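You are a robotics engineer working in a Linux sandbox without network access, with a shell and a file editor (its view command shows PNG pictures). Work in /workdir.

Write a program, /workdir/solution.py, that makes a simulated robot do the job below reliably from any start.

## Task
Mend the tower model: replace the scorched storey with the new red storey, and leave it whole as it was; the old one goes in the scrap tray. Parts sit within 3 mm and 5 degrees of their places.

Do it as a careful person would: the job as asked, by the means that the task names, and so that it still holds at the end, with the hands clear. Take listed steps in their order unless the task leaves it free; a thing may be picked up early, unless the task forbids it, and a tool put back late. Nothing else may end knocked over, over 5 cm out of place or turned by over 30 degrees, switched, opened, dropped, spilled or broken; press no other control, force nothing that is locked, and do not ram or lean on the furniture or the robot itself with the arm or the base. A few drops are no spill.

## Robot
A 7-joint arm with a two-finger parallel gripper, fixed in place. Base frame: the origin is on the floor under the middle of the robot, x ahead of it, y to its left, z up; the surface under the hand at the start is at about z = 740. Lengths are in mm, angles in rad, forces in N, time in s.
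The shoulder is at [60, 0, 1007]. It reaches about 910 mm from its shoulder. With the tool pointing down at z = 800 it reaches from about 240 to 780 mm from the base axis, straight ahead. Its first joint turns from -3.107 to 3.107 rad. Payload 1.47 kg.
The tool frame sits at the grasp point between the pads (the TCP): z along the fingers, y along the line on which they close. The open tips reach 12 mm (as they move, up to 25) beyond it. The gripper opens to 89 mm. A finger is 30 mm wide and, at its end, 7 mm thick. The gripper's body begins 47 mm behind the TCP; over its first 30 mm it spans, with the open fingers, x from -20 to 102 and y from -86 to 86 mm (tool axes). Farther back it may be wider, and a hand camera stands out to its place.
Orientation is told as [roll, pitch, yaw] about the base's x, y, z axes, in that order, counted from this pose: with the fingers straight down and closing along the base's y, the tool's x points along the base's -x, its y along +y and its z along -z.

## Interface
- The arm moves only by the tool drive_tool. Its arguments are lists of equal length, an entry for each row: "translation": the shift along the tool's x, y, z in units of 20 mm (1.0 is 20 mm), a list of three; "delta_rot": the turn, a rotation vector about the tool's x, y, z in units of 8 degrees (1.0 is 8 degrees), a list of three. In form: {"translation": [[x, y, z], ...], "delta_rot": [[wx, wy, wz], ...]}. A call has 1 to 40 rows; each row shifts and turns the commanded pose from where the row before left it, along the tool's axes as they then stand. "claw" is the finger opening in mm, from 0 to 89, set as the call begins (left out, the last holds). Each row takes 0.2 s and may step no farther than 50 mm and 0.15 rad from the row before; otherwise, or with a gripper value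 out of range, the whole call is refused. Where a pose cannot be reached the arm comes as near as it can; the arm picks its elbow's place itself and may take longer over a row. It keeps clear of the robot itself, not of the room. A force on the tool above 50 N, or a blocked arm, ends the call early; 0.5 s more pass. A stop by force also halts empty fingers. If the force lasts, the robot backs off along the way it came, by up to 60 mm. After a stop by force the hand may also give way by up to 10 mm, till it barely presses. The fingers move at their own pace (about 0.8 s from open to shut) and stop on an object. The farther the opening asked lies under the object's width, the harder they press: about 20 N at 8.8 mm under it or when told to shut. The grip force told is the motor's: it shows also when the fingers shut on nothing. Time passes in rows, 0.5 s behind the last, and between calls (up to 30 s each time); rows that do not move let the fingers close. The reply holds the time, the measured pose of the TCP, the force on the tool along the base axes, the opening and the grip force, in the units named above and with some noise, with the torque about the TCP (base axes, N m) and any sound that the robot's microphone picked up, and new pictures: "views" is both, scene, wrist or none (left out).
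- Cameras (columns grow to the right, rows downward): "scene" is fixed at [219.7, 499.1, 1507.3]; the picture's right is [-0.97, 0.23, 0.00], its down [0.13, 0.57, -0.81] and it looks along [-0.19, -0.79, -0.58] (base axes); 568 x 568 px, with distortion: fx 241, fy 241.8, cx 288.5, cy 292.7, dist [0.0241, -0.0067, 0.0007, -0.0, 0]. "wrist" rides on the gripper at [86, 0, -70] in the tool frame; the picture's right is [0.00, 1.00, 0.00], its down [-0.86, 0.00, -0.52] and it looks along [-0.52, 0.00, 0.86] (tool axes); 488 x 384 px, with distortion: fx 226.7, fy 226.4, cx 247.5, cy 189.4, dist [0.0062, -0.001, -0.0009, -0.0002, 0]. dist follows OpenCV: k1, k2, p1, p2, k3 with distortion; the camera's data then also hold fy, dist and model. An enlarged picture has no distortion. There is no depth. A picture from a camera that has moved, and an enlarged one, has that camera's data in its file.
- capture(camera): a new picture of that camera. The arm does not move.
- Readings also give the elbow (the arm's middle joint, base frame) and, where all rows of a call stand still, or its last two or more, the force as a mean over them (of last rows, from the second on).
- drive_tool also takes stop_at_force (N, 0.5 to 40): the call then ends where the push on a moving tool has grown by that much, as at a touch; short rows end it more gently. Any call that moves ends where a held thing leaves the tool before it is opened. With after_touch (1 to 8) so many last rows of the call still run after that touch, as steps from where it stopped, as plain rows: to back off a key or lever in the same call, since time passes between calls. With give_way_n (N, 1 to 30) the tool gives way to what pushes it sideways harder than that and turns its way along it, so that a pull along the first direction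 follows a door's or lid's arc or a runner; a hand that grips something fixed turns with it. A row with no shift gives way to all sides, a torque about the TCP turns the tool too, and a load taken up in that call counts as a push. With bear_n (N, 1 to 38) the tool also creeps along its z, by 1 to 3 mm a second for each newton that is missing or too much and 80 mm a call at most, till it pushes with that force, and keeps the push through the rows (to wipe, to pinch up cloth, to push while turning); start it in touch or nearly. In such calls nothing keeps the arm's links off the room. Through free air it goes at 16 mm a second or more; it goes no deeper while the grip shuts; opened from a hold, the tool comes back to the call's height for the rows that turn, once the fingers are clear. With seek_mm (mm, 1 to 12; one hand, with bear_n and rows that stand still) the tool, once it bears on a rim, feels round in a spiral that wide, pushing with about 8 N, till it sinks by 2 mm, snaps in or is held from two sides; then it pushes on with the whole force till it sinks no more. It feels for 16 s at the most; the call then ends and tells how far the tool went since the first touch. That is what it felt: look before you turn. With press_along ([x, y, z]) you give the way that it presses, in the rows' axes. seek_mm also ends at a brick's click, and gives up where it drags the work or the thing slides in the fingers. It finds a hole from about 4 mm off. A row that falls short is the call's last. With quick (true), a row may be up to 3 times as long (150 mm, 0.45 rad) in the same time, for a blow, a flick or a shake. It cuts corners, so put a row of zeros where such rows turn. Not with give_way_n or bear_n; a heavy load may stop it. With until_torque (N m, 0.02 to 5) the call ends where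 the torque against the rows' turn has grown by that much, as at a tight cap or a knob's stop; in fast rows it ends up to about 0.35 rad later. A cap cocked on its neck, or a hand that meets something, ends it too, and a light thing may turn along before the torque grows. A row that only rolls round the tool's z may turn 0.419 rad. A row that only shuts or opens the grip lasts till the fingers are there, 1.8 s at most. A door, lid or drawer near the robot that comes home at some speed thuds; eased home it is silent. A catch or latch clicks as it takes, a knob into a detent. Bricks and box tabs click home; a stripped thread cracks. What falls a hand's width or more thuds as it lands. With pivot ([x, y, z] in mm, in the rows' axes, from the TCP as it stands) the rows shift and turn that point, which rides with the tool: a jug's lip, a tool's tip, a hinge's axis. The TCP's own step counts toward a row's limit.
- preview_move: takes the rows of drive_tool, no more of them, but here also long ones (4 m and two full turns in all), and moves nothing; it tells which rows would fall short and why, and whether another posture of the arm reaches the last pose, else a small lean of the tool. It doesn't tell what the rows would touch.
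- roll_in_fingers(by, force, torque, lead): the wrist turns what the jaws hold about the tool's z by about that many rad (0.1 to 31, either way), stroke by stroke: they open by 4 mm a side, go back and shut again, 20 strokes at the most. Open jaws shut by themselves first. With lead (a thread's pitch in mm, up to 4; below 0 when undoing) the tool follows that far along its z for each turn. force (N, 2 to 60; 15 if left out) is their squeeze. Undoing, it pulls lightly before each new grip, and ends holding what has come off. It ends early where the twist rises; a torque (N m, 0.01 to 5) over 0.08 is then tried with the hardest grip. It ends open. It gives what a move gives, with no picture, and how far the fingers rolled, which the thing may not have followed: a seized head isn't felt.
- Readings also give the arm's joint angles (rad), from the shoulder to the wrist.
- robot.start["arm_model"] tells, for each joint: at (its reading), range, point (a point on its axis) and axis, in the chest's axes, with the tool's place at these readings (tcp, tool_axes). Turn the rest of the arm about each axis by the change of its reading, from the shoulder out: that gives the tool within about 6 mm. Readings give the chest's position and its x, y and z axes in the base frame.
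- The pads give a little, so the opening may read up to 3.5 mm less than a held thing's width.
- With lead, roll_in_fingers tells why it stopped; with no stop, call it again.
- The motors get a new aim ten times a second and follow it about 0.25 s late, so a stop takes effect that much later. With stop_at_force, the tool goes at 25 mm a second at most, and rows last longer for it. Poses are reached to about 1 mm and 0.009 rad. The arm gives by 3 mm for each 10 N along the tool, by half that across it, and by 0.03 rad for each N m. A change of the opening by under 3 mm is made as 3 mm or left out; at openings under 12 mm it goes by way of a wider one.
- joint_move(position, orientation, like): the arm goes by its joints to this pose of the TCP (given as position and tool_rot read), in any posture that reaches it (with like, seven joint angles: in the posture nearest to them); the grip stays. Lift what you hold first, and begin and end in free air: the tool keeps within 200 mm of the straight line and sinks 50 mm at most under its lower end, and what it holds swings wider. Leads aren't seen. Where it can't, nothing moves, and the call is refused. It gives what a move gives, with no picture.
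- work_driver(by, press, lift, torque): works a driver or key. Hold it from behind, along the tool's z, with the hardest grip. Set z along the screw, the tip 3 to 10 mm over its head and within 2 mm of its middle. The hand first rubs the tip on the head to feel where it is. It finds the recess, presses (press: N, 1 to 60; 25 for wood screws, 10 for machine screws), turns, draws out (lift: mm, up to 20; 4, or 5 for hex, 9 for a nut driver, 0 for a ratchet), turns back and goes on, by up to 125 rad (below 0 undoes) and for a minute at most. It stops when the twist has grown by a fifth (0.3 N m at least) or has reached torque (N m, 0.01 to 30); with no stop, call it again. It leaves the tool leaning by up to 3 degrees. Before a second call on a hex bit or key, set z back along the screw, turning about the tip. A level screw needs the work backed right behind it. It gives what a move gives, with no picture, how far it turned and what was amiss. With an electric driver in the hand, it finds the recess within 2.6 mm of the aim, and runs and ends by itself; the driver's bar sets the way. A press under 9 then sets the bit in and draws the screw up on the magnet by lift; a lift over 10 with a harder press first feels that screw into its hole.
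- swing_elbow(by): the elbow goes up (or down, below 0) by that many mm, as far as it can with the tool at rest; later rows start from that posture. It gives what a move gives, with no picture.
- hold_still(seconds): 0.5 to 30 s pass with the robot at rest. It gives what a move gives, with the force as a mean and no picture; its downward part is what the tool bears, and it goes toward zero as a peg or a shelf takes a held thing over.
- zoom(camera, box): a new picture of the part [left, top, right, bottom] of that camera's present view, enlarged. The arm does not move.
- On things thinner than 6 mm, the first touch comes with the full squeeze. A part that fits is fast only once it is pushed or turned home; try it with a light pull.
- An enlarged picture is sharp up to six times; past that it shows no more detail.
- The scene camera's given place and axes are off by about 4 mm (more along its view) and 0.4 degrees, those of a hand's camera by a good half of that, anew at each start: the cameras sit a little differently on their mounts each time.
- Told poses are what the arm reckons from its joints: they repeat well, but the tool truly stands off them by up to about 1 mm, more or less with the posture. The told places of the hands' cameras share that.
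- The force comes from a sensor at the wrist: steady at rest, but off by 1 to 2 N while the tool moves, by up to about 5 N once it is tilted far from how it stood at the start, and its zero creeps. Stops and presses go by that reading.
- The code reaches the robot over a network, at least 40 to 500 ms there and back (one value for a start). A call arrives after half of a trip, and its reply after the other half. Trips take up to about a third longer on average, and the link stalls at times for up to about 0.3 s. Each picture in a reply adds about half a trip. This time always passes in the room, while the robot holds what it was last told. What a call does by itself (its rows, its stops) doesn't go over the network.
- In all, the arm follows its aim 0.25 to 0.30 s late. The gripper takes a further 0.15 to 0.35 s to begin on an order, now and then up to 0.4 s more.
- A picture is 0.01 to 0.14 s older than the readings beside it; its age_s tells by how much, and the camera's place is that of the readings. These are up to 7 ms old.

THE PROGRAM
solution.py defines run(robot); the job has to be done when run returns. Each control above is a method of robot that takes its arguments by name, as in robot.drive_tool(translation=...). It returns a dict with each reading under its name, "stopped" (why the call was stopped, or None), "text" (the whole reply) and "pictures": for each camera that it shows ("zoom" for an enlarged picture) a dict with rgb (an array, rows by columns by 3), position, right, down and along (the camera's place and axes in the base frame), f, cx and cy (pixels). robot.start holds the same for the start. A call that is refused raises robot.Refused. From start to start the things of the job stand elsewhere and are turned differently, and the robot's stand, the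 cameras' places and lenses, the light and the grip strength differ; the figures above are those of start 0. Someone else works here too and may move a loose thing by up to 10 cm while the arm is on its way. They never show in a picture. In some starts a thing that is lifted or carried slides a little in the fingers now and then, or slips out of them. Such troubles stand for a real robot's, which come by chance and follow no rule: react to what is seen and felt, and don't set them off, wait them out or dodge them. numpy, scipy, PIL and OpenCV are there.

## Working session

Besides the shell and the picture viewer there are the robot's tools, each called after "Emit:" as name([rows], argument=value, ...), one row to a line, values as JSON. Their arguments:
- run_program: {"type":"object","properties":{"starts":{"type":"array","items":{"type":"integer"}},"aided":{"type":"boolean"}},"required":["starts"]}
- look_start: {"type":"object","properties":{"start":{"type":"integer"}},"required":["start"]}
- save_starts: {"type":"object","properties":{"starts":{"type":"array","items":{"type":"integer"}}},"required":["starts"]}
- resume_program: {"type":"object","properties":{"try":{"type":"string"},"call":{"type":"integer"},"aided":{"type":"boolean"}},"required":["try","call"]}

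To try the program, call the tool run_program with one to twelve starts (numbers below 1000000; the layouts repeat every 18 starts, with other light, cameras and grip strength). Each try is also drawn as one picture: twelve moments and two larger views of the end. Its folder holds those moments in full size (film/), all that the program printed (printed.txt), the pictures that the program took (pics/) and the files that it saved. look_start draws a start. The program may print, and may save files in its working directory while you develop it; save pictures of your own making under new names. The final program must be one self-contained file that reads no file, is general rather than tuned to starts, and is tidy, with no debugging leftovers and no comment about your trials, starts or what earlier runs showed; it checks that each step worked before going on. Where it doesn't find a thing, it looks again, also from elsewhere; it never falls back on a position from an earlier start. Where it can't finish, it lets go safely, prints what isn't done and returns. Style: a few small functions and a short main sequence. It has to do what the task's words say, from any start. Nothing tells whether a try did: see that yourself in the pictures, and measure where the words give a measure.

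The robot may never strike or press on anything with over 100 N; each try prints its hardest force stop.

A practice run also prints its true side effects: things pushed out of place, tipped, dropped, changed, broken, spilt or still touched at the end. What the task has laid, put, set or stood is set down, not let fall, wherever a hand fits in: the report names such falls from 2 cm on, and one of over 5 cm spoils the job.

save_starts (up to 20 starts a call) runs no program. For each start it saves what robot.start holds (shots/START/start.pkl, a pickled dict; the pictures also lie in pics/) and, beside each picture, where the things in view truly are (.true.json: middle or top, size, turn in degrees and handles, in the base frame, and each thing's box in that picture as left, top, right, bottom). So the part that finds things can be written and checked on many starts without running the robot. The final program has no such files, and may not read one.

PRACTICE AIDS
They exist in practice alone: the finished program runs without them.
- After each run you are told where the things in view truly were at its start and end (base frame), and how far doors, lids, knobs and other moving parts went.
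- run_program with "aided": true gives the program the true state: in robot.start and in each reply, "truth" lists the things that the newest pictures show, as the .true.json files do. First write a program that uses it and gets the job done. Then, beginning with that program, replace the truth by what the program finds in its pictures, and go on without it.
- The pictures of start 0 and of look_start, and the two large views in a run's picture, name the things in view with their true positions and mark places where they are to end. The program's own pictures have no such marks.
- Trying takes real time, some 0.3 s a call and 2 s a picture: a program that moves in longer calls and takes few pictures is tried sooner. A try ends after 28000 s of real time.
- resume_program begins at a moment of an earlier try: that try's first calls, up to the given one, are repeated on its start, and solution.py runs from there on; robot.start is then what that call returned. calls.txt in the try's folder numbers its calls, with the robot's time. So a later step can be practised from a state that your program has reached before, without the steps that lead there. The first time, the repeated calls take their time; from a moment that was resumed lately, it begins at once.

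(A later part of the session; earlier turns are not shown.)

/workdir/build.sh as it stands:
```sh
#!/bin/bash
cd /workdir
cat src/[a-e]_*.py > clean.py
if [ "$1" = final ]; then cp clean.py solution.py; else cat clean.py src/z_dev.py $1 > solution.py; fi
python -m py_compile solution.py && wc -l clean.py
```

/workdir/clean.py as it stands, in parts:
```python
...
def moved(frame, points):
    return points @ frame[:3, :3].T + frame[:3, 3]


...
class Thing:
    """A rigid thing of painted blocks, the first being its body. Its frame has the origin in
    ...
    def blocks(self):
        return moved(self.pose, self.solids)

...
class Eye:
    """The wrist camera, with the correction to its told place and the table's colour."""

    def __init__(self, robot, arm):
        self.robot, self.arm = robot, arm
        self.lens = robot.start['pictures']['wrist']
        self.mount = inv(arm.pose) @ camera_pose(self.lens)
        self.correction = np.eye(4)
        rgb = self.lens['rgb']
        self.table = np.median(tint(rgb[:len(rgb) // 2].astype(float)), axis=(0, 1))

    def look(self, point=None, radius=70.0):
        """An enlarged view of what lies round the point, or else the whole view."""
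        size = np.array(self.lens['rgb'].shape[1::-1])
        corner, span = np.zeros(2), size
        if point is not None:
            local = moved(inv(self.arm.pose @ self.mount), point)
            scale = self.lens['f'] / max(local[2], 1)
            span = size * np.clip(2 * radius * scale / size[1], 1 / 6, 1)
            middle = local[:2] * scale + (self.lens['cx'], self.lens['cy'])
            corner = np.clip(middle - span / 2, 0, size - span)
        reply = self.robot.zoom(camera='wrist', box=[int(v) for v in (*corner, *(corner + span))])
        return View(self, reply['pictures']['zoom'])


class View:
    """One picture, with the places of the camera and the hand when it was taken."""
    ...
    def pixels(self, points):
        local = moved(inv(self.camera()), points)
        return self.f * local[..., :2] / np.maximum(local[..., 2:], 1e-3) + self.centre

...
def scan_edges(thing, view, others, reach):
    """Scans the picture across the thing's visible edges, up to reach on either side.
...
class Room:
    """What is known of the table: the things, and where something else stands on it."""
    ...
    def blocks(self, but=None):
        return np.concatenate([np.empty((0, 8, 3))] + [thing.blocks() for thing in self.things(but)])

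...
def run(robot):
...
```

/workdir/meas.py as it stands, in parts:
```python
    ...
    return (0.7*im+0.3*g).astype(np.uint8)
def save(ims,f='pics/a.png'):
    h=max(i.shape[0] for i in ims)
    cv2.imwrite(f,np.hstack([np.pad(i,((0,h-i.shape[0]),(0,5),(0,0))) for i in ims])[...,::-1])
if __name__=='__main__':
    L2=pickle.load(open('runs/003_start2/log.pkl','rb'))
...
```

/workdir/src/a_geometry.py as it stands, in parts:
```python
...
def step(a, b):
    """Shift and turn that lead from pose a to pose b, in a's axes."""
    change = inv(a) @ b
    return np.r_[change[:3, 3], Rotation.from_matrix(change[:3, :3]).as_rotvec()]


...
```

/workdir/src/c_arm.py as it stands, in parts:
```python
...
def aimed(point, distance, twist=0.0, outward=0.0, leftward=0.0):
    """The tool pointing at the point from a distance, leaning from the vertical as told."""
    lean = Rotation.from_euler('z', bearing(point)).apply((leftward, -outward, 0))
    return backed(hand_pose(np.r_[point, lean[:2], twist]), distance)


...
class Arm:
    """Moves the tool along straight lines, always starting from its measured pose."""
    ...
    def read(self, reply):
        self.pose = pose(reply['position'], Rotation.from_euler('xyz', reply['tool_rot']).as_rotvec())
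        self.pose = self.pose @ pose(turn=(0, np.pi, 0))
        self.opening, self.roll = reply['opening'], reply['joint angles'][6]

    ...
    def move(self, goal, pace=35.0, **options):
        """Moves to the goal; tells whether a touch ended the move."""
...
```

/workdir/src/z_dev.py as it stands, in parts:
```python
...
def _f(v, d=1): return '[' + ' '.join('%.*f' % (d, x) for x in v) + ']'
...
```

```bash
cd /workdir && grep -v '   drive' runs/009_start2/log.txt | cut -c1-220 | head -150
```

```text
   0.0 #2 best_fit tower n=6 0.82 0.52 [495.3 -358.5 739.0] yaw -135.1 tilt 0.1 ERR [-3.7 -1.5 -1.0] -0.1 truetilt 0 (0.4s)
   0.0 #2 best_fit tower n=2 0.81 0.52 [495.3 -358.6 739.0] yaw -135.1 tilt 0.1 ERR [-3.7 -1.6 -1.0] -0.1 truetilt 0 (0.1s)
   0.0 #2 spot ('tower', True) (0.6s)
   0.0 #3 route ['[343 -233 1076]'] (0.0s)
   8.2 #6 route ['[319 -348 1091]'] (0.0s)
  12.9 #9 route ['[432 -303 1142]'] (0.0s)
  17.7 #12 route ['[451 -180 1091]'] (0.0s)
  22.6 #14 find_tower [498.2 -356.2 739.9] yaw -135.1 tilt 0.1 ERR [-0.8 0.8 -0.1] -0.1 truetilt 0 corr [1.1277 3.1977 0.9994 -0.0002 0.0003 0.0001] (1.3s)
  22.6 #15 route ['[298 -181 1062]'] (0.0s)
  27.5 #17 note_clutter 40 (0.1s)
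  27.5 #19 best_fit red storey n=20 0.94 0.79 [627.9 -81.7 740.0] yaw -161.9 tilt 0.4 ERR [0.9 1.2 0.5] 0.1 truetilt 0 (0.2s)
  27.5 #19 best_fit red storey n=4 0.94 0.80 [628.1 -81.6 739.8] yaw -161.8 tilt 0.5 ERR [1.1 1.3 0.3] 0.2 truetilt 0 (0.0s)
  27.5 #19 spot ('red storey', True) (0.4s)
  27.5 #21 best_fit scrap tray n=6 0.20 0.00 [117.8 -41.8 740.0] yaw -67.3 tilt 0.0 ERR [-186.2 587.2 0.0] 67.7 truetilt 0 (0.2s)
  27.5 #21 best_fit scrap tray n=2 0.20 0.00 [117.9 -41.9 740.0] yaw -67.3 tilt 0.0 ERR [-186.1 587.1 0.0] 67.7 truetilt 0 (0.1s)
  27.5 #22 best_fit scrap tray n=6 0.29 0.00 [304.3 -637.5 740.0] yaw -45.1 tilt 0.0 ERR [0.3 -8.5 0.0] 89.9 truetilt 0 (0.2s)
  27.5 #22 best_fit scrap tray n=2 0.31 0.00 [303.9 -638.4 739.8] yaw -44.7 tilt 0.0 ERR [-0.1 -9.4 -0.2] 90.3 truetilt 0 (0.1s)
  27.5 #22 spot ('scrap tray', False) (0.7s)
  27.5 #23 route ['[298 -181 1062]'] (0.0s)
  31.1 #26 best_fit scrap tray n=6 0.38 0.00 [97.7 -16.4 740.3] yaw 90.0 tilt 0.0 ERR [-206.3 612.6 0.3] -135.0 truetilt 0 (0.2s)
  31.1 #26 best_fit scrap tray n=2 0.40 0.00 [97.8 -14.8 740.4] yaw 90.2 tilt 0.0 ERR [-206.2 614.2 0.4] -134.8 truetilt 0 (0.1s)
  31.1 #27 best_fit scrap tray n=6 0.31 0.00 [299.6 -635.1 739.8] yaw -135.3 tilt 0.0 ERR [-4.4 -6.1 -0.2] -0.3 truetilt 0 (0.2s)
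  31.1 #27 best_fit scrap tray n=2 0.36 0.00 [299.5 -635.4 739.2] yaw -135.3 tilt 0.0 ERR [-4.5 -6.4 -0.8] -0.3 truetilt 0 (0.1s)
  31.1 #27 spot ('scrap tray', False) (0.7s)
  31.1 #28 route ['[220 -339 1062]'] (0.0s)
  34.6 #32 best_fit scrap tray n=6 0.21 0.00 [309.7 -629.9 742.3] yaw 136.2 tilt 0.0 ERR [5.7 -0.9 2.3] -88.8 truetilt 0 (0.2s)
  34.6 #32 best_fit scrap tray n=2 0.19 0.00 [309.4 -629.6 744.1] yaw 135.3 tilt 0.0 ERR [5.4 -0.6 4.1] -89.7 truetilt 0 (0.1s)
  34.6 #32 spot ('scrap tray', False) (0.3s)
  34.6 #33 route ['[438 -107 1062]'] (0.0s)
  38.9 #36 best_fit scrap tray n=6 0.13 0.00 [215.1 -3.4 740.3] yaw -51.7 tilt 0.0 ERR [-88.9 625.6 0.3] 83.3 truetilt 0 (0.2s)
  38.9 #36 best_fit scrap tray n=2 0.12 0.00 [212.2 -3.7 740.2] yaw -51.2 tilt 0.0 ERR [-91.8 625.3 0.2] 83.8 truetilt 0 (0.1s)
  38.9 #37 best_fit scrap tray n=6 0.00 0.00 [494.8 -530.7 740.0] yaw 135.0 tilt 0.0 ERR [190.8 98.3 0.0] -90.0 truetilt 0 (0.1s)
  38.9 #37 best_fit scrap tray n=2 0.00 0.00 [494.8 -530.7 740.0] yaw 135.0 tilt 0.0 ERR [190.8 98.3 0.0] -90.0 truetilt 0 (0.1s)
  38.9 #37 spot ('scrap tray', False) (0.6s)
  38.9 #38 route ['[202 -96 1062]'] (0.0s)
  42.3 #41 best_fit scrap tray n=6 0.00 0.00 [61.7 -1.9 740.0] yaw 170.9 tilt 0.0 ERR [-242.3 627.1 -0.0] -54.1 truetilt 0 (0.2s)
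  42.3 #41 best_fit scrap tray n=2 0.00 0.00 [61.4 -1.8 739.9] yaw 170.9 tilt 0.0 ERR [-242.6 627.2 -0.1] -54.1 truetilt 0 (0.1s)
  42.3 #41 spot ('scrap tray', False) (0.3s)
  42.3 #42 route ['[298 -181 1062]'] (0.0s)
  46.6 #45 best_fit scrap tray n=6 0.27 0.00 [127.5 -60.7 740.2] yaw -180.0 tilt 0.0 ERR [-176.5 568.3 0.2] -45.0 truetilt 0 (0.2s)
  46.6 #45 best_fit scrap tray n=2 0.25 0.00 [127.5 -61.0 740.4] yaw 179.1 tilt 0.0 ERR [-176.5 568.0 0.4] -45.9 truetilt 0 (0.1s)
  46.6 #46 best_fit scrap tray n=6 0.41 0.00 [677.3 -628.8 740.1] yaw 130.1 tilt 0.0 ERR [373.3 0.2 0.1] -94.9 truetilt 0 (0.1s)
  46.6 #46 best_fit scrap tray n=2 0.29 0.00 [676.2 -629.7 740.1] yaw 128.2 tilt 0.0 ERR [372.2 -0.7 0.1] -96.8 truetilt 0 (0.0s)
  46.6 #47 best_fit scrap tray n=6 0.30 0.00 [301.9 -642.2 735.6] yaw 133.2 tilt 0.0 ERR [-2.1 -13.2 -4.4] -91.8 truetilt 0 (0.3s)
  46.6 #47 best_fit scrap tray n=2 0.37 0.00 [302.0 -644.2 734.0] yaw 133.3 tilt 0.0 ERR [-2.0 -15.2 -6.0] -91.7 truetilt 0 (0.1s)
  46.6 #47 spot ('scrap tray', False) (0.8s)
  46.6 #48 route ['[220 -339 1062]'] (0.0s)
  50.6 #51 best_fit scrap tray n=6 0.24 0.00 [302.9 -633.9 736.7] yaw 44.9 tilt 0.2 ERR [-1.1 -4.9 -3.3] 179.9 truetilt 0 (0.3s)
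  50.6 #51 best_fit scrap tray n=2 0.23 0.00 [302.9 -634.4 736.3] yaw 44.8 tilt 0.3 ERR [-1.1 -5.4 -3.7] 179.8 truetilt 0 (0.1s)
  50.6 #52 best_fit scrap tray n=6 0.04 0.00 [-23.2 -116.6 740.2] yaw 150.3 tilt 0.0 ERR [-327.2 512.4 0.2] -74.7 truetilt 0 (0.2s)
  50.6 #52 best_fit scrap tray n=2 0.05 0.00 [-24.5 -115.9 740.2] yaw 150.5 tilt 0.0 ERR [-328.5 513.1 0.2] -74.5 truetilt 0 (0.0s)
  50.6 #53 best_fit scrap tray n=6 0.06 0.00 [73.9 -1015.7 739.5] yaw 5.1 tilt 0.0 ERR [-230.1 -386.7 -0.5] 140.1 truetilt 0 (0.3s)
  50.6 #53 best_fit scrap tray n=2 0.04 0.00 [72.7 -1014.4 739.4] yaw 3.9 tilt 0.0 ERR [-231.3 -385.4 -0.6] 138.9 truetilt 0 (0.1s)
  50.6 #53 spot ('scrap tray', False) (1.1s)
  50.6 #54 route ['[438 -107 1062]'] (0.0s)
  55.8 #57 best_fit scrap tray n=6 0.18 0.00 [264.3 5.6 740.6] yaw 57.9 tilt 0.0 ERR [-39.7 634.6 0.6] -167.1 truetilt 0 (0.2s)
  55.8 #57 best_fit scrap tray n=2 0.25 0.00 [260.9 11.2 743.1] yaw 55.6 tilt 0.0 ERR [-43.1 640.2 3.1] -169.4 truetilt 0 (0.1s)
  55.8 #58 best_fit scrap tray n=6 0.82 0.00 [534.6 -721.5 740.0] yaw -69.8 tilt 0.0 ERR [230.6 -92.5 -0.0] 65.2 truetilt 0 (0.1s)
  55.8 #58 best_fit scrap tray n=2 0.82 0.00 [534.6 -721.5 740.0] yaw -69.8 tilt 0.0 ERR [230.6 -92.5 -0.0] 65.2 truetilt 0 (0.0s)
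  55.8 #58 spot ('scrap tray', True) (0.5s)
  55.8 #59 choose roof 20 goals -> ('[0.0 0.0 32.0]', np.float64(54.0), '[-0.00 -0.00 -0.10]', '[0.00 0.00 0.20]', '[165.0 -45.0 0.0] yaw 0.0 tilt 0.1') (0.1s)
  55.8 #60 route ['[498 -356 1034]'] (0.0s)
  62.3 #62 best_fit roof n=1 0.89 0.33 [498.4 -356.3 942.1] yaw -135.0 tilt 0.2 ERR [0.4 0.7 0.1] -0.0 truetilt 0 (0.0s)
  63.9 #64 best_fit roof n=1 0.82 0.33 [498.4 -356.5 942.3] yaw -135.1 tilt 0.3 ERR [0.6 0.4 0.3] -0.1 truetilt 0 (0.0s)
  66.9 #66 best_fit roof n=1 0.82 0.33 [498.7 -356.3 942.9] yaw -135.2 tilt 0.5 ERR [0.9 0.8 0.9] -0.2 truetilt 0 (0.0s)
  75.8 #74 route ['[350 -441 1000]', '[350 -441 797]'] (0.0s)
  79.9 #77 best_fit roof n=1 0.81 0.33 [351.7 -440.4 759.3] yaw -134.6 tilt 2.4 ERR [0.4 1.4 1.2] 0.4 truetilt 2 (0.0s)
  81.1 #79 best_fit roof n=1 0.86 0.33 [349.7 -440.7 757.1] yaw -135.3 tilt 0.3 ERR [0.6 1.2 1.1] 0.7 truetilt 1 (0.0s)
  85.2 #81 release roof [165.4 -43.8 1.9] yaw -0.3 tilt 0.5
  88.3 #84 best_fit roof n=1 0.89 0.33 [350.2 -441.2 740.4] yaw -135.6 tilt 0.4 ERR [0.3 1.7 0.4] 0.4 truetilt 0 (0.0s)
  88.3 #84 bring =========== roof [164.9 -44.3 0.6] yaw -0.5 tilt 0.4 (0.4s)
  88.3 #85 choose white storey 20 goals -> ('[0.0 0.0 27.5]', np.float64(54.0), '[-0.00 -0.00 -0.10]', '[0.00 0.00 -0.15]', '[0.0 -180.0 0.0] yaw 0.0 tilt 0.1') (0.1s)
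  88.3 #86 route ['[350 -445 998]', '[498 -356 998]'] (0.0s)
  93.4 #89 best_fit white storey n=1 0.81 0.80 [499.3 -356.1 912.2] yaw -135.5 tilt 0.2 ERR [0.2 1.0 1.7] -0.5 truetilt 0 (0.0s)
  95.7 #91 best_fit white storey n=1 0.79 0.81 [499.2 -356.1 911.9] yaw -135.5 tilt 0.2 ERR [0.1 0.9 1.4] -0.5 truetilt 0 (0.0s)
 103.4 #98 best_fit white storey n=1 0.84 0.80 [499.2 -356.1 911.9] yaw -135.5 tilt 0.4 ERR [0.3 0.9 1.4] -0.5 truetilt 0 (0.0s)
 114.2 #108 route ['[371 -229 965]', '[371 -229 792]'] (0.0s)
 117.9 #111 best_fit white storey n=1 0.76 0.84 [371.9 -228.8 763.5] yaw -135.2 tilt 0.2 ERR [-0.1 0.2 1.0] -0.2 truetilt 0 (0.0s)
 124.7 #119 best_fit white storey n=1 0.75 0.84 [370.7 -227.9 756.3] yaw -135.2 tilt 0.6 ERR [0.6 1.0 0.8] -0.2 truetilt 1 (0.0s)
 129.4 #122 release white storey [-0.0 -180.1 1.5] yaw 0.3 tilt 0.2
 132.6 #125 best_fit white storey n=1 0.69 0.73 [371.0 -228.3 741.2] yaw -134.7 tilt 0.2 ERR [0.1 0.7 1.7] 0.3 truetilt 0 (0.0s)
 132.6 #125 bring =========== white storey [-0.1 -180.4 1.4] yaw 0.4 tilt 0.3 (0.5s)
 132.6 #126 choose blue storey 20 goals -> ('[0.0 0.0 27.5]', np.float64(54.0), '[-0.00 -0.00 -0.10]', '[0.00 0.00 -0.41]', '[-105.0 -180.0 0.0] yaw 0.0 tilt 0.1') (0.1s)
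 132.6 #127 route ['[370 -229 967]', '[498 -356 967]'] (0.0s)
 136.9 #130 best_fit blue storey n=1 0.85 0.64 [499.7 -355.9 880.7] yaw -135.5 tilt 0.0 ERR [0.2 0.7 1.2] -0.5 truetilt 0 (0.0s)
 138.4 #132 best_fit blue storey n=1 0.84 0.66 [499.3 -355.9 880.8] yaw -135.6 tilt 0.1 ERR [-0.3 0.7 1.3] -0.6 truetilt 0 (0.0s)
 141.5 #134 best_fit blue storey n=1 0.84 0.70 [499.1 -356.1 881.0] yaw -135.6 tilt 0.1 ERR [-0.3 0.5 1.5] -0.6 truetilt 0 (0.0s)
 145.9 #137 route ['[446 -155 934]', '[446 -155 792]'] (0.0s)
 149.7 #140 best_fit blue storey n=1 0.80 0.74 [445.8 -153.4 764.1] yaw -134.8 tilt 0.2 ERR [0.3 1.1 0.7] 0.2 truetilt 0 (0.0s)
 151.0 #142 best_fit blue storey n=1 0.77 0.74 [446.1 -154.5 757.0] yaw -135.3 tilt 0.3 ERR [0.6 0.9 1.5] -0.3 truetilt 0 (0.0s)
 155.7 #145 release blue storey [-105.3 -179.7 1.4] yaw 0.4 tilt 0.2
 158.7 #148 best_fit blue storey n=1 0.84 0.70 [445.6 -154.3 740.9] yaw -134.8 tilt 0.2 ERR [0.1 1.2 1.4] 0.2 truetilt 0 (0.0s)
 158.7 #148 bring =========== blue storey [-105.2 -180.2 1.1] yaw 0.3 tilt 0.3 (0.5s)
 158.7 #149 choose yellow storey 20 goals -> ('[0.0 0.0 27.5]', np.float64(54.0), '[-0.00 -0.00 -0.10]', '[0.00 0.00 0.12]', '[105.0 -180.0 0.0] yaw 0.0 tilt 0.1') (0.1s)
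 158.7 #150 route ['[444 -155 936]', '[498 -356 936]'] (0.0s)
 163.0 #153 best_fit yellow storey n=1 0.84 0.40 [499.0 -355.9 850.0] yaw -135.5 tilt 0.5 ERR [-0.2 0.2 1.5] -0.5 truetilt 0 (0.0s)
 164.5 #155 best_fit yellow storey n=1 0.84 0.39 [499.4 -355.7 849.8] yaw -135.5 tilt 0.2 ERR [0.4 0.4 1.3] -0.5 truetilt 0 (0.0s)
 173.0 #163 best_fit yellow storey n=1 0.84 0.48 [499.3 -355.4 849.9] yaw -135.5 tilt 0.1 ERR [0.2 0.5 1.4] -0.5 truetilt 0 (0.0s)
 179.0 #168 route ['[297 -303 902]', '[297 -303 792]'] (0.0s)
 182.7 #171 best_fit yellow storey n=1 0.80 0.43 [297.9 -302.1 763.8] yaw -134.9 tilt 0.2 ERR [0.0 0.9 1.3] 0.1 truetilt 0 (0.0s)
 186.8 #176 best_fit yellow storey n=1 0.82 0.43 [297.0 -302.7 756.9] yaw -135.0 tilt 0.3 ERR [0.9 0.3 1.4] 0.0 truetilt 0 (0.0s)
 194.3 #182 release yellow storey [104.6 -179.9 1.5] yaw -0.1 tilt 0.3
 197.5 #185 best_fit yellow storey n=1 0.83 0.39 [297.0 -302.5 740.6] yaw -135.3 tilt 0.2 ERR [0.1 1.4 1.1] -0.3 truetilt 0 (0.0s)
 197.5 #185 bring =========== yellow storey [104.7 -180.0 0.9] yaw -0.2 tilt 0.2 (0.5s)
 197.5 #186 choose cream storey 20 goals -> ('[0.0 0.0 27.5]', np.float64(54.0), '[-0.00 -0.00 -0.10]', '[0.00 0.00 -0.41]', '[-165.0 -45.0 0.0] yaw 0.0 tilt 0.1') (0.1s)
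 197.5 #187 route ['[296 -304 905]', '[498 -356 905]'] (0.0s)
 201.6 #190 best_fit cream storey n=1 0.84 0.50 [499.7 -354.9 819.4] yaw -135.5 tilt 0.1 ERR [0.2 0.7 1.9] -0.5 truetilt 0 (0.0s)
 202.9 #192 best_fit cream storey n=1 0.84 0.53 [499.3 -355.2 818.9] yaw -135.5 tilt 0.0 ERR [-0.3 0.4 1.4] -0.5 truetilt 0 (0.0s)
 206.0 #194 best_fit cream storey n=1 0.84 0.60 [499.2 -355.3 819.0] yaw -135.5 tilt 0.2 ERR [-0.2 0.2 1.5] -0.5 truetilt 0 (0.0s)
 212.2 #199 route ['[583 -208 871]', '[583 -208 792]'] (0.0s)
 215.7 #202 best_fit cream storey n=1 0.80 0.60 [584.0 -207.7 765.2] yaw -135.0 tilt 1.0 ERR [0.6 0.2 0.6] 0.0 truetilt 1 (0.0s)
 222.6 #210 best_fit cream storey n=1 0.80 0.59 [583.0 -207.3 756.8] yaw -135.5 tilt 0.6 ERR [0.7 0.3 1.3] -0.5 truetilt 0 (0.0s)
 231.2 #217 release cream storey [-165.3 -44.5 1.9] yaw 0.1 tilt 0.2
 234.2 #220 best_fit cream storey n=1 0.83 0.50 [583.3 -207.5 741.0] yaw -135.1 tilt 0.1 ERR [0.8 1.0 1.5] -0.1 truetilt 0 (0.0s)
 234.2 #220 bring =========== cream storey [-165.2 -45.3 1.1] yaw 0.0 tilt 0.2 (0.5s)
 234.2 #221 choose scorched storey 24 goals -> ('[0.0 -15.4 33.9]', np.float64(54.0), '[-0.50 -0.49 -0.11]', '[-0.66 -0.24 -0.23]', '[232.0 284.5 3.8] yaw -24.7 tilt 0.1') (0.3s)
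 234.2 #222 route ['[582 -210 867]', '[460 -318 867]'] (0.0s)
 238.3 #225 best_fit scorched storey n=1 0.91 0.71 [498.4 -355.1 787.6] yaw -135.5 tilt 0.1 ERR [-0.5 1.0 1.1] -0.5 truetilt 0 (0.0s)
 239.9 #227 best_fit scorched storey n=1 0.91 0.71 [498.5 -355.0 787.9] yaw -135.4 tilt 0.1 ERR [-0.5 1.0 1.4] -0.4 truetilt 0 (0.0s)
 242.9 #229 best_fit scorched storey n=1 0.91 0.35 [498.4 -354.9 787.8] yaw -135.4 tilt 0.2 ERR [-0.6 1.1 1.3] -0.4 truetilt 0 (0.0s)
 247.3 #232 route ['[529 -707 847]', '[529 -707 803]'] (0.0s)
 251.5 #235 best_fit scorched storey n=1 0.91 0.75 [535.3 -719.9 761.9] yaw -159.7 tilt 3.3 ERR [-0.3 2.0 0.4] 0.3 truetilt 4 (0.0s)
 256.5 #241 best_fit scorched storey n=1 0.91 0.65 [534.9 -721.9 761.2] yaw -159.8 tilt 0.5 ERR [0.0 2.2 -0.3] 0.2 truetilt 1 (0.0s)
 261.7 #244 release scorched storey [232.5 284.9 0.8] yaw -24.7 tilt 0.1
 264.9 #247 best_fit scorched storey n=1 0.91 0.69 [534.1 -721.8 740.6] yaw -159.7 tilt 0.7 ERR [-0.9 2.4 1.1] 0.3 truetilt 0 (0.0s)
 264.9 #247 bring =========== scorched storey [232.6 284.3 0.4] yaw -24.5 tilt 0.7 (0.5s)
 264.9 #248 route ['[498 -356 843]'] (0.0s)
 271.4 #250 best_fit grey storey n=1 0.81 0.51 [498.8 -355.6 756.7] yaw -135.1 tilt 0.2 ERR [-0.2 1.4 1.2] -0.1 truetilt 0 (0.0s)
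 271.4 #251 choose red storey 1 goals -> ('[0.0 0.0 27.5]', np.float64(54.0), '[0.01 -0.00 -1.11]', '[0.00 0.00 -0.11]', '[-0.9 -0.0 47.8] yaw 0.0 tilt 0.1') (0.0s)
 271.4 #252 route ['[628 -82 827]'] (0.0s)
 276.7 #254 best_fit red storey n=1 0.84 0.61 [627.7 -82.5 740.6] yaw -162.0 tilt 0.2 ERR [0.7 0.4 1.1] -0.0 truetilt 0 (0.0s)
 278.2 #256 best_fit red storey n=1 0.84 0.57 [627.3 -83.1 740.8] yaw -162.1 tilt 0.3 ERR [0.4 -0.2 1.3] -0.1 truetilt 0 (0.0s)
 284.9 #262 best_fit red storey n=1 0.84 0.74 [627.2 -82.7 740.8] yaw -162.1 tilt 0.5 ERR [0.3 0.1 1.3] -0.1 truetilt 0 (0.0s)
 289.3 #265 route ['[628 -83 840]', '[499 -356 840]'] (0.0s)
 293.1 #268 best_fit red storey n=1 0.78 0.67 [499.6 -356.2 813.1] yaw -135.2 tilt 0.3 ERR [0.6 0.8 0.6] -0.2 truetilt 0 (0.0s)
 295.3 #271 best_fit red storey n=1 0.78 0.69 [499.3 -354.9 804.5] yaw -134.8 tilt 0.2 ERR [0.3 1.1 1.0] 0.2 truetilt 0 (0.0s)
 304.8 #279 release red storey [-1.1 -0.2 47.7] yaw -0.2 tilt 0.3
 307.9 #282 best_fit red storey n=1 0.84 0.61 [499.1 -355.7 787.7] yaw -135.3 tilt 0.1 ERR [0.1 0.4 1.2] -0.3 truetilt 0 (0.0s)
 307.9 #282 bring =========== red storey [-1.0 0.3 47.7] yaw -0.2 tilt 0.1 (0.3s)
 307.9 #283 route ['[499 -356 875]'] (0.0s)
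 313.2 #285 best_fit red storey n=1 0.87 0.83 [498.2 -355.1 787.5] yaw -135.4 tilt 0.4 ERR [-0.8 1.1 1.0] -0.4 truetilt 0 (0.0s)
 313.2 #286 choose cream storey 1 goals -> ('[0.0 0.0 27.5]', np.float64(54.0), '[0.00 0.00 -0.41]', '[0.00 0.00 -0.11]', '[-0.8 -0.7 78.6] yaw -0.2 tilt 0.1') (0.0s)
 313.2 #287 route ['[583 -208 828]'] (0.0s)
 318.8 #289 best_fit cream storey n=1 0.84 0.49 [582.9 -207.7 740.7] yaw -135.1 tilt 0.3 ERR [0.5 0.8 1.2] -0.1 truetilt 0 (0.0s)
 320.5 #291 best_fit cream storey n=1 0.84 0.54 [583.4 -207.5 741.1] yaw -135.1 tilt 0.2 ERR [0.9 1.1 1.6] -0.1 truetilt 0 (0.0s)
 324.5 #294 best_fit cream storey n=1 0.82 0.60 [583.1 -207.5 740.8] yaw -135.1 tilt 0.3 ERR [0.6 1.1 1.3] -0.1 truetilt 0 (0.0s)
 335.2 #304 route ['[583 -207 871]', '[498 -355 871]'] (0.0s)
 338.4 #307 best_fit cream storey n=1 0.81 0.60 [499.7 -354.9 844.4] yaw -135.1 tilt 0.7 ERR [-0.0 0.7 0.8] -0.1 truetilt 1 (0.0s)
 345.1 #315 best_fit cream storey n=1 0.81 0.66 [498.4 -354.5 836.0] yaw -135.1 tilt 0.2 ERR [0.9 1.1 0.5] -0.1 truetilt 0 (0.0s)
 349.4 #317 release cream storey [-1.1 -0.5 79.1] yaw -0.6 tilt 0.2
```

View /workdir/runs/009_start2/film.png

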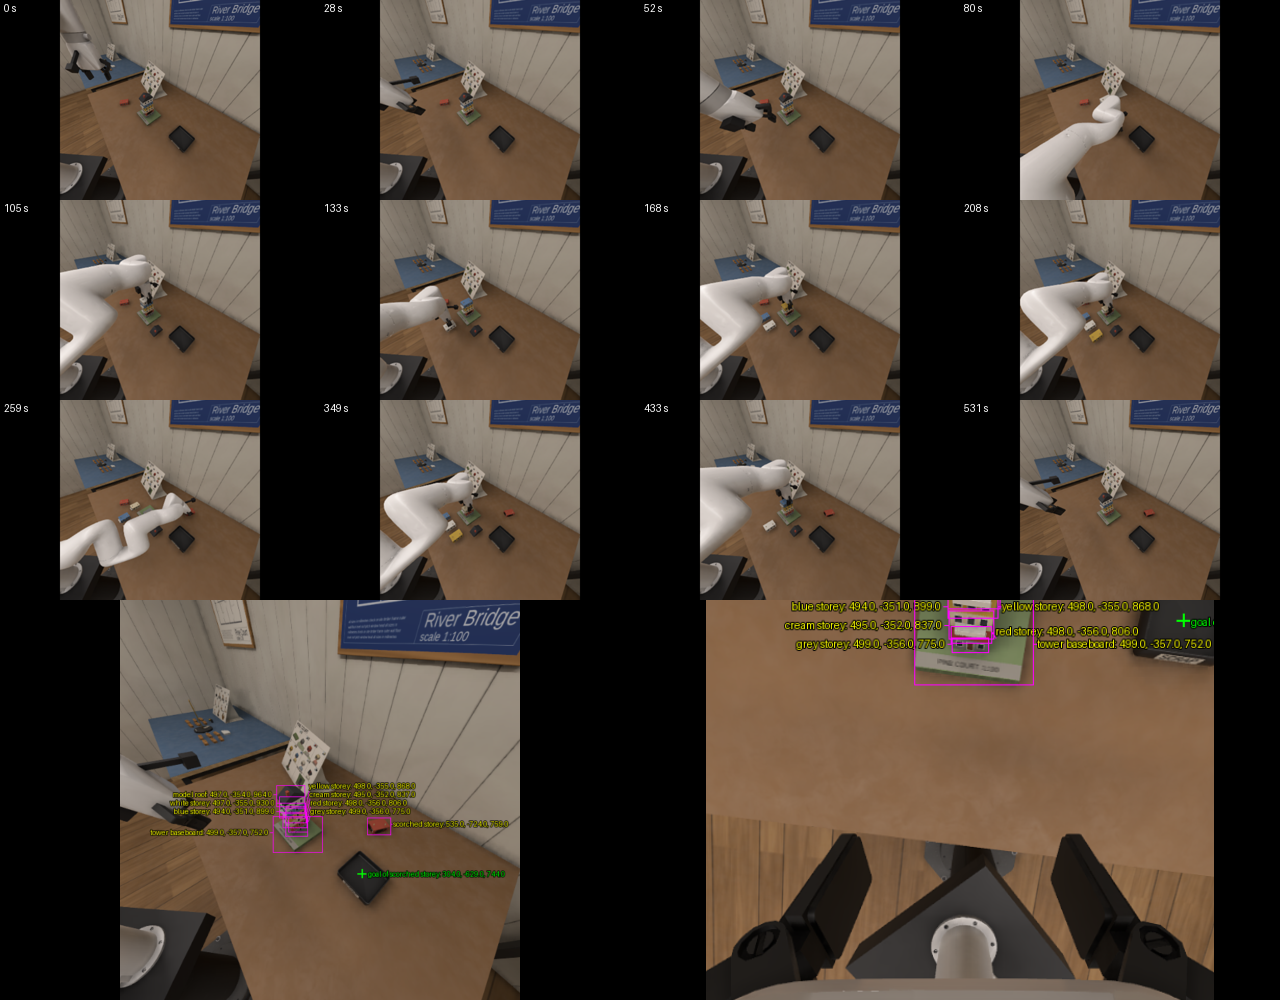

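```bash
cd /workdir && cat > rep.py <<'EOF'
"""Replay helper: rebuilds Views from a run folder."""
import pickle, sys, glob, types, importlib, numpy as np, cv2
import clean as S
def load(run):
    d=pickle.load(open(f'{run}/views.pkl','rb')); out=[]
    for r in d['views']:
        eye=types.SimpleNamespace(mount=d['mount'],table=d['table'],correction=r['correction'],arm=types.SimpleNamespace(opening=r['opening']))
        f=glob.glob(f"{run}/pics/{r['n']:03d}_zoom.png")
        if not f: continue
        rgb=cv2.imread(f[0])[...,::-1].copy(); t=r['told']
        v=S.View(eye,dict(rgb=rgb,position=t[:3,3],right=t[:3,0],down=t[:3,1],along=t[:3,2],f=r['f'],cx=r['centre'][0],cy=r['centre'][1])); v.rec=r; v.raw=rgb; v.n=r['n']; v.run=run; v.clutter=d['clutter']
        out.append(v)
    return out
def room_of(v):
    room=S.Room()
    for t in (room.board,room.tray,room.new,*room.tower): t.pose=v.rec['poses'].get(t.name)
    return room
def thing_of(room,name):
    for t in (room.board,room.tray,room.new,*room.tower):
        if t.name==name: return t
    levels=[(room.board,0.0)]+[(p,S.BOARD+S.STOREY*i) for i,p in enumerate(room.tower)]
    return S.Thing('tower',[(b+(0,0,z),paint) for p,z in levels for b,paint in p.pieces])
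def draw(v,thing=None,others=None,sc=1,text=''):
    im=(255*(v.raw/255.)**0.75).astype(np.uint8); im=cv2.resize(im,None,fx=sc,fy=sc,interpolation=cv2.INTER_CUBIC)
    P=lambda p:((v.pixels(p)+.5)*sc-.5).round().astype(int)
    for f in v.fingers: cv2.polylines(im,[cv2.convexHull(P(f).clip(-1e4,1e4).astype(np.int32))],True,(90,90,255),1)
    if thing is not None and thing.pose is not None:
        try:
            pts,ac,ol,off,st,gr=S.scan_edges(thing,v,others,2)[:6]
            ok=(st*(abs(off)<0.5+gr)).max(1)>0.2
            for p,o,k in zip(P(S.moved(thing.pose,pts)),ol,ok): cv2.circle(im,tuple(map(int,p)),1,((0,255,0) if k else (255,0,255)) if o else (0,255,255),-1)
        except S.Mishap: pass
    cv2.putText(im,f'{v.run.split("/")[-1]} #{v.n} {text}',(3,12),0,.42,(255,255,0),1)
    return im
def sheet(ims,cols,f='pics/a.png'):
    h=max(i.shape[0] for i in ims); w=max(i.shape[1] for i in ims)
    ims=[np.pad(i,((0,h-i.shape[0]),(0,w-i.shape[1]),(0,0))) for i in ims]
    while len(ims)%cols: ims.append(ims[0]*0)
    cv2.imwrite(f,np.vstack([np.hstack(ims[i:i+cols]) for i in range(0,len(ims),cols)])[...,::-1])
def show(v,sc=1):
    if not v.rec['fits']: return draw(v,sc=sc)
    name,pose,r=v.rec['fits'][-1][:3]; room=room_of(v); t=thing_of(room,name); o=room.blocks(t) if name!='tower' else np.empty((0,8,3)); t.pose=pose
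    return draw(v,t,o,sc,'%s %.2f %.2f'%(name,*r[:2]))
if __name__=='__main__':
    V={v.n:v for v in load(sys.argv[1])}; sheet([show(V[int(n)]) for n in sys.argv[2:]],4)
EOF
python - <<'EOF'
from rep import *
V={v.n:v for v in load('runs/009_start2')}
ims=[]
for n in (22,27,32,47,51,58):
    v=V[n]; room=room_of(v); t=room.tray; o=room.blocks(t); t.pose=S.pose((304,-629,740),(0,0,np.radians(-135)))
    ims.append(draw(v,t,o,1.3))
sheet(ims,3)
EOF
grep -A14 '#89 best' runs/009_start2/log.txt | cut -c1-200;  grep -A22 '#98 best' runs/009_start2/log.txt | cut -c1-200; grep -A22 '#268 best' runs/009_start2/log.txt | cut -c1-200
```

```text
  93.4 #89 best_fit white storey n=1 0.81 0.80 [499.3 -356.1 912.2] yaw -135.5 tilt 0.2 ERR [0.2 1.0 1.7] -0.5 truetilt 0 (0.0s)
  95.7 #90    drive 3 {} [500.5, -354.6, 991.2] [0.003, 0.005, 2.342] F [0.0, -0.2, 0.0] op 76.0 j7 0.597  
  95.7 #91 best_fit white storey n=1 0.79 0.81 [499.2 -356.1 911.9] yaw -135.5 tilt 0.2 ERR [0.1 0.9 1.4] -0.5 truetilt 0 (0.0s)
  98.8 #92    drive 9 {'stop_at_force': 8} [498.6, -355.8, 939.7] [0.002, 0.003, 2.349] F [0.2, -0.1, -0.5] op 76.0 j7 0.62  
  99.7 #93    drive 1 {'stop_at_force': 8} [498.7, -355.5, 939.9] [0.002, 0.003, 2.349] F [0.1, -0.1, -0.4] op 76.0 j7 0.62  
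 100.6 #94    drive 1 {'stop_at_force': 8} [498.8, -356.6, 938.7] [0.002, 0.003, 2.349] F [0.1, -0.3, -0.6] op 76.0 j7 0.62  
 101.5 #95    drive 1 {'stop_at_force': 8} [500.0, -356.6, 939.8] [0.002, 0.003, 2.349] F [0.1, -0.1, -0.4] op 76.0 j7 0.62  
 102.5 #96    drive 1 {'stop_at_force': 8} [499.3, -355.7, 939.3] [0.002, 0.003, 2.349] F [-0.2, -0.3, -0.1] op 76.0 j7 0.621  
 103.4 #97    drive 1 {'stop_at_force': 8} [499.3, -355.8, 939.4] [0.002, 0.003, 2.349] F [-0.1, -0.3, 0.2] op 76.0 j7 0.621  
 103.4 #98 best_fit white storey n=1 0.84 0.80 [499.2 -356.1 911.9] yaw -135.5 tilt 0.4 ERR [0.3 0.9 1.4] -0.5 truetilt 0 (0.0s)
 104.6 #99    drive 1 {'stop_at_force': 8} [499.0, -356.6, 939.4] [-0.004, -0.003, 2.349] F [-0.3, -0.7, -0.4] op 76.0 j7 0.614  
 105.5 #100    drive 1 {'stop_at_force': 8} [499.1, -356.8, 939.3] [0.003, -0.008, 2.349] F [-0.2, -0.4, -0.1] op 76.0 j7 0.614  
 106.4 #101    drive 1 {'stop_at_force': 8} [499.2, -355.4, 939.5] [0.009, -0.002, 2.349] F [-0.3, -0.4, -0.5] op 76.0 j7 0.621  
 107.3 #102    drive 1 {'stop_at_force': 8} [499.3, -355.5, 939.3] [0.009, -0.002, 2.349] F [-0.3, -0.2, -0.4] op 76.0 j7 0.621  
 108.2 #103    drive 1 {'stop_at_force': 8} [499.6, -356.8, 939.6] [0.004, -0.009, 2.341] F [-0.1, -0.5, -0.3] op 76.0 j7 0.623  
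 103.4 #98 best_fit white storey n=1 0.84 0.80 [499.2 -356.1 911.9] yaw -135.5 tilt 0.4 ERR [0.3 0.9 1.4] -0.5 truetilt 0 (0.0s)
 104.6 #99    drive 1 {'stop_at_force': 8} [499.0, -356.6, 939.4] [-0.004, -0.003, 2.349] F [-0.3, -0.7, -0.4] op 76.0 j7 0.614  
 105.5 #100    drive 1 {'stop_at_force': 8} [499.1, -356.8, 939.3] [0.003, -0.008, 2.349] F [-0.2, -0.4, -0.1] op 76.0 j7 0.614  
 106.4 #101    drive 1 {'stop_at_force': 8} [499.2, -355.4, 939.5] [0.009, -0.002, 2.349] F [-0.3, -0.4, -0.5] op 76.0 j7 0.621  
 107.3 #102    drive 1 {'stop_at_force': 8} [499.3, -355.5, 939.3] [0.009, -0.002, 2.349] F [-0.3, -0.2, -0.4] op 76.0 j7 0.621  
 108.2 #103    drive 1 {'stop_at_force': 8} [499.6, -356.8, 939.6] [0.004, -0.009, 2.341] F [-0.1, -0.5, -0.3] op 76.0 j7 0.623  
 109.1 #104    drive 1 {'stop_at_force': 8} [499.8, -356.5, 939.8] [-0.003, -0.002, 2.349] F [-0.1, -0.4, -0.4] op 76.0 j7 0.623  
 110.0 #105    drive 1 {'stop_at_force': 8} [499.7, -355.3, 939.7] [0.002, -0.008, 2.349] F [-0.4, -0.2, -0.3] op 76.0 j7 0.625  
 112.1 #106    drive 1 {'claw': 0.0} [499.6, -355.8, 939.9] [0.003, -0.005, 2.347] F [-0.4, -0.3, 2.3] op 54.1 j7 0.625  
 114.2 #107    drive 7 {'stop_at_force': 10} [499.9, -355.1, 964.7] [0.003, -0.005, 2.347] F [0.1, 0.0, -1.1] op 54.1 j7 0.609  
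 114.2 #108 route ['[371 -229 965]', '[371 -229 792]'] (0.0s)
 116.2 #109    drive 6 {} [370.3, -228.4, 965.0] [0.002, 0.003, 2.356] F [-0.3, -0.3, -0.9] op 54.1 j7 0.775  
 117.9 #110    drive 5 {} [371.3, -228.9, 791.5] [0.0, 0.0, 2.356] F [-0.2, -0.2, -0.6] op 54.1 j7 0.906  
 117.9 #111 best_fit white storey n=1 0.76 0.84 [371.9 -228.8 763.5] yaw -135.2 tilt 0.2 ERR [-0.1 0.2 1.0] -0.2 truetilt 0 (0.0s)
 119.3 #112    drive 2 {'stop_at_force': 6} [369.9, -229.0, 784.6] [0.0, -0.002, 2.354] F [-0.3, -0.1, -0.9] op 54.1 j7 0.915  
 120.2 #113    drive 1 {'stop_at_force': 6} [371.2, -229.1, 784.4] [-0.005, -0.007, 2.354] F [-0.5, -0.2, -0.9] op 54.1 j7 0.906  
 121.1 #114    drive 1 {'stop_at_force': 6} [370.7, -228.5, 785.2] [0.0, -0.002, 2.354] F [-0.3, -0.2, -1.2] op 54.1 j7 0.915  
 122.0 #115    drive 1 {'stop_at_force': 6} [370.7, -228.4, 785.0] [0.0, -0.002, 2.354] F [-0.2, -0.2, -1.1] op 54.1 j7 0.915  
 122.9 #116    drive 1 {'stop_at_force': 6} [370.7, -228.4, 784.8] [0.0, -0.002, 2.363] F [-0.4, -0.2, -1.1] op 54.1 j7 0.906  
 123.8 #117    drive 1 {'stop_at_force': 6} [370.9, -229.9, 784.6] [0.0, -0.002, 2.363] F [-0.3, 0.0, -0.9] op 54.1 j7 0.904  
 124.7 #118    drive 1 {'stop_at_force': 6} [369.7, -228.3, 784.4] [-0.013, -0.002, 2.356] F [-0.3, -0.3, -0.7] op 54.1 j7 0.904  
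 124.7 #119 best_fit white storey n=1 0.75 0.84 [370.7 -227.9 756.3] yaw -135.2 tilt 0.6 ERR [0.6 1.0 0.8] -0.2 truetilt 1 (0.0s)
 125.9 #120    drive 1 {'stop_at_force': 6} [370.9, -230.1, 779.3] [0.0, 0.0, 2.354] F [0.0, -0.2, -0.9] op 54.1 j7 0.92  
 293.1 #268 best_fit red storey n=1 0.78 0.67 [499.6 -356.2 813.1] yaw -135.2 tilt 0.3 ERR [0.6 0.8 0.6] -0.2 truetilt 0 (0.0s)
 294.4 #269    drive 2 {'stop_at_force': 6} [497.4, -355.9, 832.4] [0.0, -0.002, 2.36] F [-0.6, -0.5, -1.0] op 54.1 j7 0.663  
 295.3 #270    drive 1 {'stop_at_force': 6} [498.6, -355.6, 832.1] [0.0, 0.0, 2.36] F [-0.5, -0.5, -0.9] op 54.1 j7 0.665  
 295.3 #271 best_fit red storey n=1 0.78 0.69 [499.3 -354.9 804.5] yaw -134.8 tilt 0.2 ERR [0.3 1.1 1.0] 0.2 truetilt 0 (0.0s)
 296.5 #272    drive 1 {'stop_at_force': 6} [498.6, -356.2, 826.4] [-0.005, -0.007, 2.351] F [-0.1, -0.3, -1.0] op 54.1 j7 0.668  
 297.4 #273    drive 1 {'stop_at_force': 6} [497.7, -356.4, 826.2] [-0.012, -0.002, 2.351] F [-0.1, -0.4, -1.2] op 54.1 j7 0.668  
 298.3 #274    drive 1 {'stop_at_force': 6} [497.8, -355.8, 827.0] [0.0, 0.0, 2.351] F [0.1, -0.7, -1.2] op 54.1 j7 0.675  
 299.2 #275    drive 1 {'stop_at_force': 6} [498.0, -356.9, 825.4] [0.0, -0.002, 2.351] F [0.1, -0.4, -1.3] op 54.1 j7 0.674  
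 300.1 #276    drive 1 {'stop_at_force': 6} [498.9, -355.7, 826.5] [0.0, 0.0, 2.36] F [0.0, -0.4, -1.0] op 54.1 j7 0.667  
 301.0 #277    drive 1 {'stop_at_force': 6} [497.7, -357.1, 826.4] [0.0, 0.0, 2.36] F [0.0, -0.6, -1.3] op 54.1 j7 0.665  
 301.9 #278    drive 1 {'stop_at_force': 6} [497.7, -355.9, 826.0] [-0.012, -0.002, 2.351] F [-0.1, -0.7, -1.3] op 54.1 j7 0.668  
 304.8 #279    drive 11 {'stop_at_force': 5} [498.1, -356.2, 815.2] [-0.007, -0.004, 2.351] F [0.2, -0.5, 0.3] op 54.1 j7 0.675 stopped in row 11: the force on the tool changed by as much as was asked
 304.8 #279 release red storey [-1.1 -0.2 47.7] yaw -0.2 tilt 0.3
 306.1 #280    drive 1 {'claw': 72.1} [498.1, -356.2, 815.2] [-0.007, -0.004, 2.351] F [-0.1, -0.5, -0.1] op 72.3 j7 0.675  
 307.9 #281    drive 5 {} [497.8, -356.8, 875.3] [-0.009, -0.004, 2.351] F [-0.2, -0.4, -0.6] op 72.3 j7 0.635  
 307.9 #282 best_fit red storey n=1 0.84 0.61 [499.1 -355.7 787.7] yaw -135.3 tilt 0.1 ERR [0.1 0.4 1.2] -0.3 truetilt 0 (0.0s)
 307.9 #282 bring =========== red storey [-1.0 0.3 47.7] yaw -0.2 tilt 0.1 (0.3s)
 307.9 #283 route ['[499 -356 875]'] (0.0s)
 313.2 #284    drive 21 {'claw': 76} [499.2, -355.5, 875.1] [0.003, -0.002, -1.663] F [-0.1, -0.5, -0.2] op 76.5 j7 -1.518  
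 313.2 #285 best_fit red storey n=1 0.87 0.83 [498.2 -355.1 787.5] yaw -135.4 tilt 0.4 ERR [-0.8 1.1 1.0] -0.4 truetilt 0 (0.0s)
 313.2 #286 choose cream storey 1 goals -> ('[0.0 0.0 27.5]', np.float64(54.0), '[0.00 0.00 -0.41]', '[0.00 0.00 -0.11]', '[-0.8 -0.7 78.6] yaw -0.2 tilt 0.1') (0.0s)
 313.2 #287 route ['[583 -208 828]'] (0.0s)
 318.8 #288    drive 21 {'claw': np.float64(76.0)} [583.9, -207.7, 829.5] [0.0, -0.001, 2.349] F [-0.6, -0.5, -0.4] op 76.5 j7 0.977  Traceback (most recent call last):
  File "<stdin>", line 5, in <module>
KeyError: 27
```

View /workdir/pics/a.png

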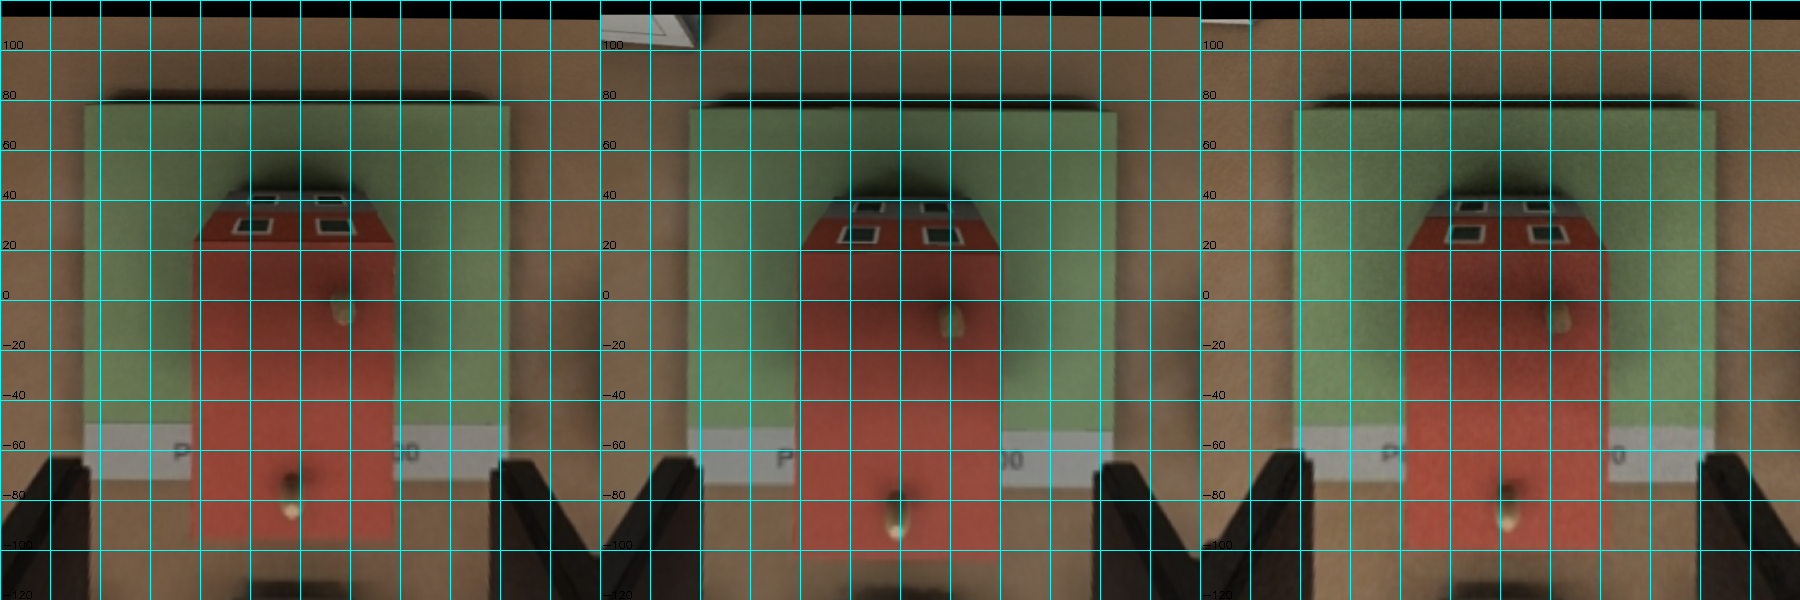

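```bash
cd /workdir && ls runs/009_start2/pics | head -30 | tr '\n' ' '; ls runs/009_start2/pics | wc -l; head -30 runs/009_start2/calls.txt | cut -c1-100; cat > /tmp/t.py <<'EOF'

def run(robot):
    arm = Arm(robot)
    arm.move(aimed(np.array([380., -240, 950]), 0, -0.1))
    def go(d, n=1):
        a = arm.pose
        arm.read(robot.drive_tool(translation=[[x / 20 / n for x in d[:3]]] * n, delta_rot=[[x / 8 / n for x in d[3:]]] * n))
        s = step(a, arm.pose); print(d, '->', _f(s[:3]), _f(np.degrees(s[3:]), 2), file=_LOG)
    for i in range(8): go([0.3, 0, 0, 0, 0, 0])
    for i in range(8): go([0, -0.3, 0, 0, 0, 0])
    for d in ([1, 0, 0], [-1, 0, 0], [0, 1, 0], [0, -1, 0], [1, 1, 0], [-1, -1, 1], [2, 0, 5], [0, 0, 5], [0, 0, -5]): go(d + [0, 0, 0])
    for i in range(6): go([0, 0, 0, 0.15, 0, 0])
    for d in ([.5, 0, 0], [-.5, 0, 0], [0, .5, 0], [0, -.5, 0], [0, 0, .5], [0, 0, -.5]): go([0, 0, 0] + d)
    for i in range(4): go([0, 0, 15, 0, 0, 0], 10)
    for i in range(4): go([1.7, 0.4, 6.3, 0, 0, 0], 2)
EOF
./build.sh /tmp/t.py
```

```text
000_scene.json 000_scene.png 000_wrist.json 000_wrist.png 001_zoom.json 001_zoom.png 002_zoom.json 002_zoom.png 006_zoom.json 006_zoom.png 009_zoom.json 009_zoom.png 013_zoom.json 013_zoom.png 017_zoom.json 017_zoom.png 020_zoom.json 020_zoom.png 022_zoom.json 022_zoom.png 023_zoom.json 023_zoom.png 024_zoom.json 024_zoom.png 025_zoom.json 025_zoom.png 026_zoom.json 026_zoom.png 029_zoom.json 029_zoom.png 226
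1 0.4 s zoom
2 0.7 s zoom
3 1.4 s preview_move
4 8.2 s drive_tool
5 8.3 s zoom
6 8.6 s preview_move
7 12.9 s drive_tool
8 13.1 s zoom
9 13.4 s preview_move
10 17.7 s drive_tool
11 17.9 s zoom
12 18.2 s preview_move
13 22.6 s drive_tool
14 22.7 s zoom
15 23.2 s preview_move
16 27.5 s drive_tool
17 27.6 s zoom
18 28.0 s zoom
19 28.2 s zoom
20 28.8 s zoom
21 29.1 s zoom
22 29.6 s zoom
23 30.1 s preview_move
24 31.1 s drive_tool
25 31.2 s zoom
26 31.5 s zoom
27 32.0 s zoom
28 32.5 s preview_move
29 34.6 s drive_tool
30 34.8 s zoom
960 clean.py
```

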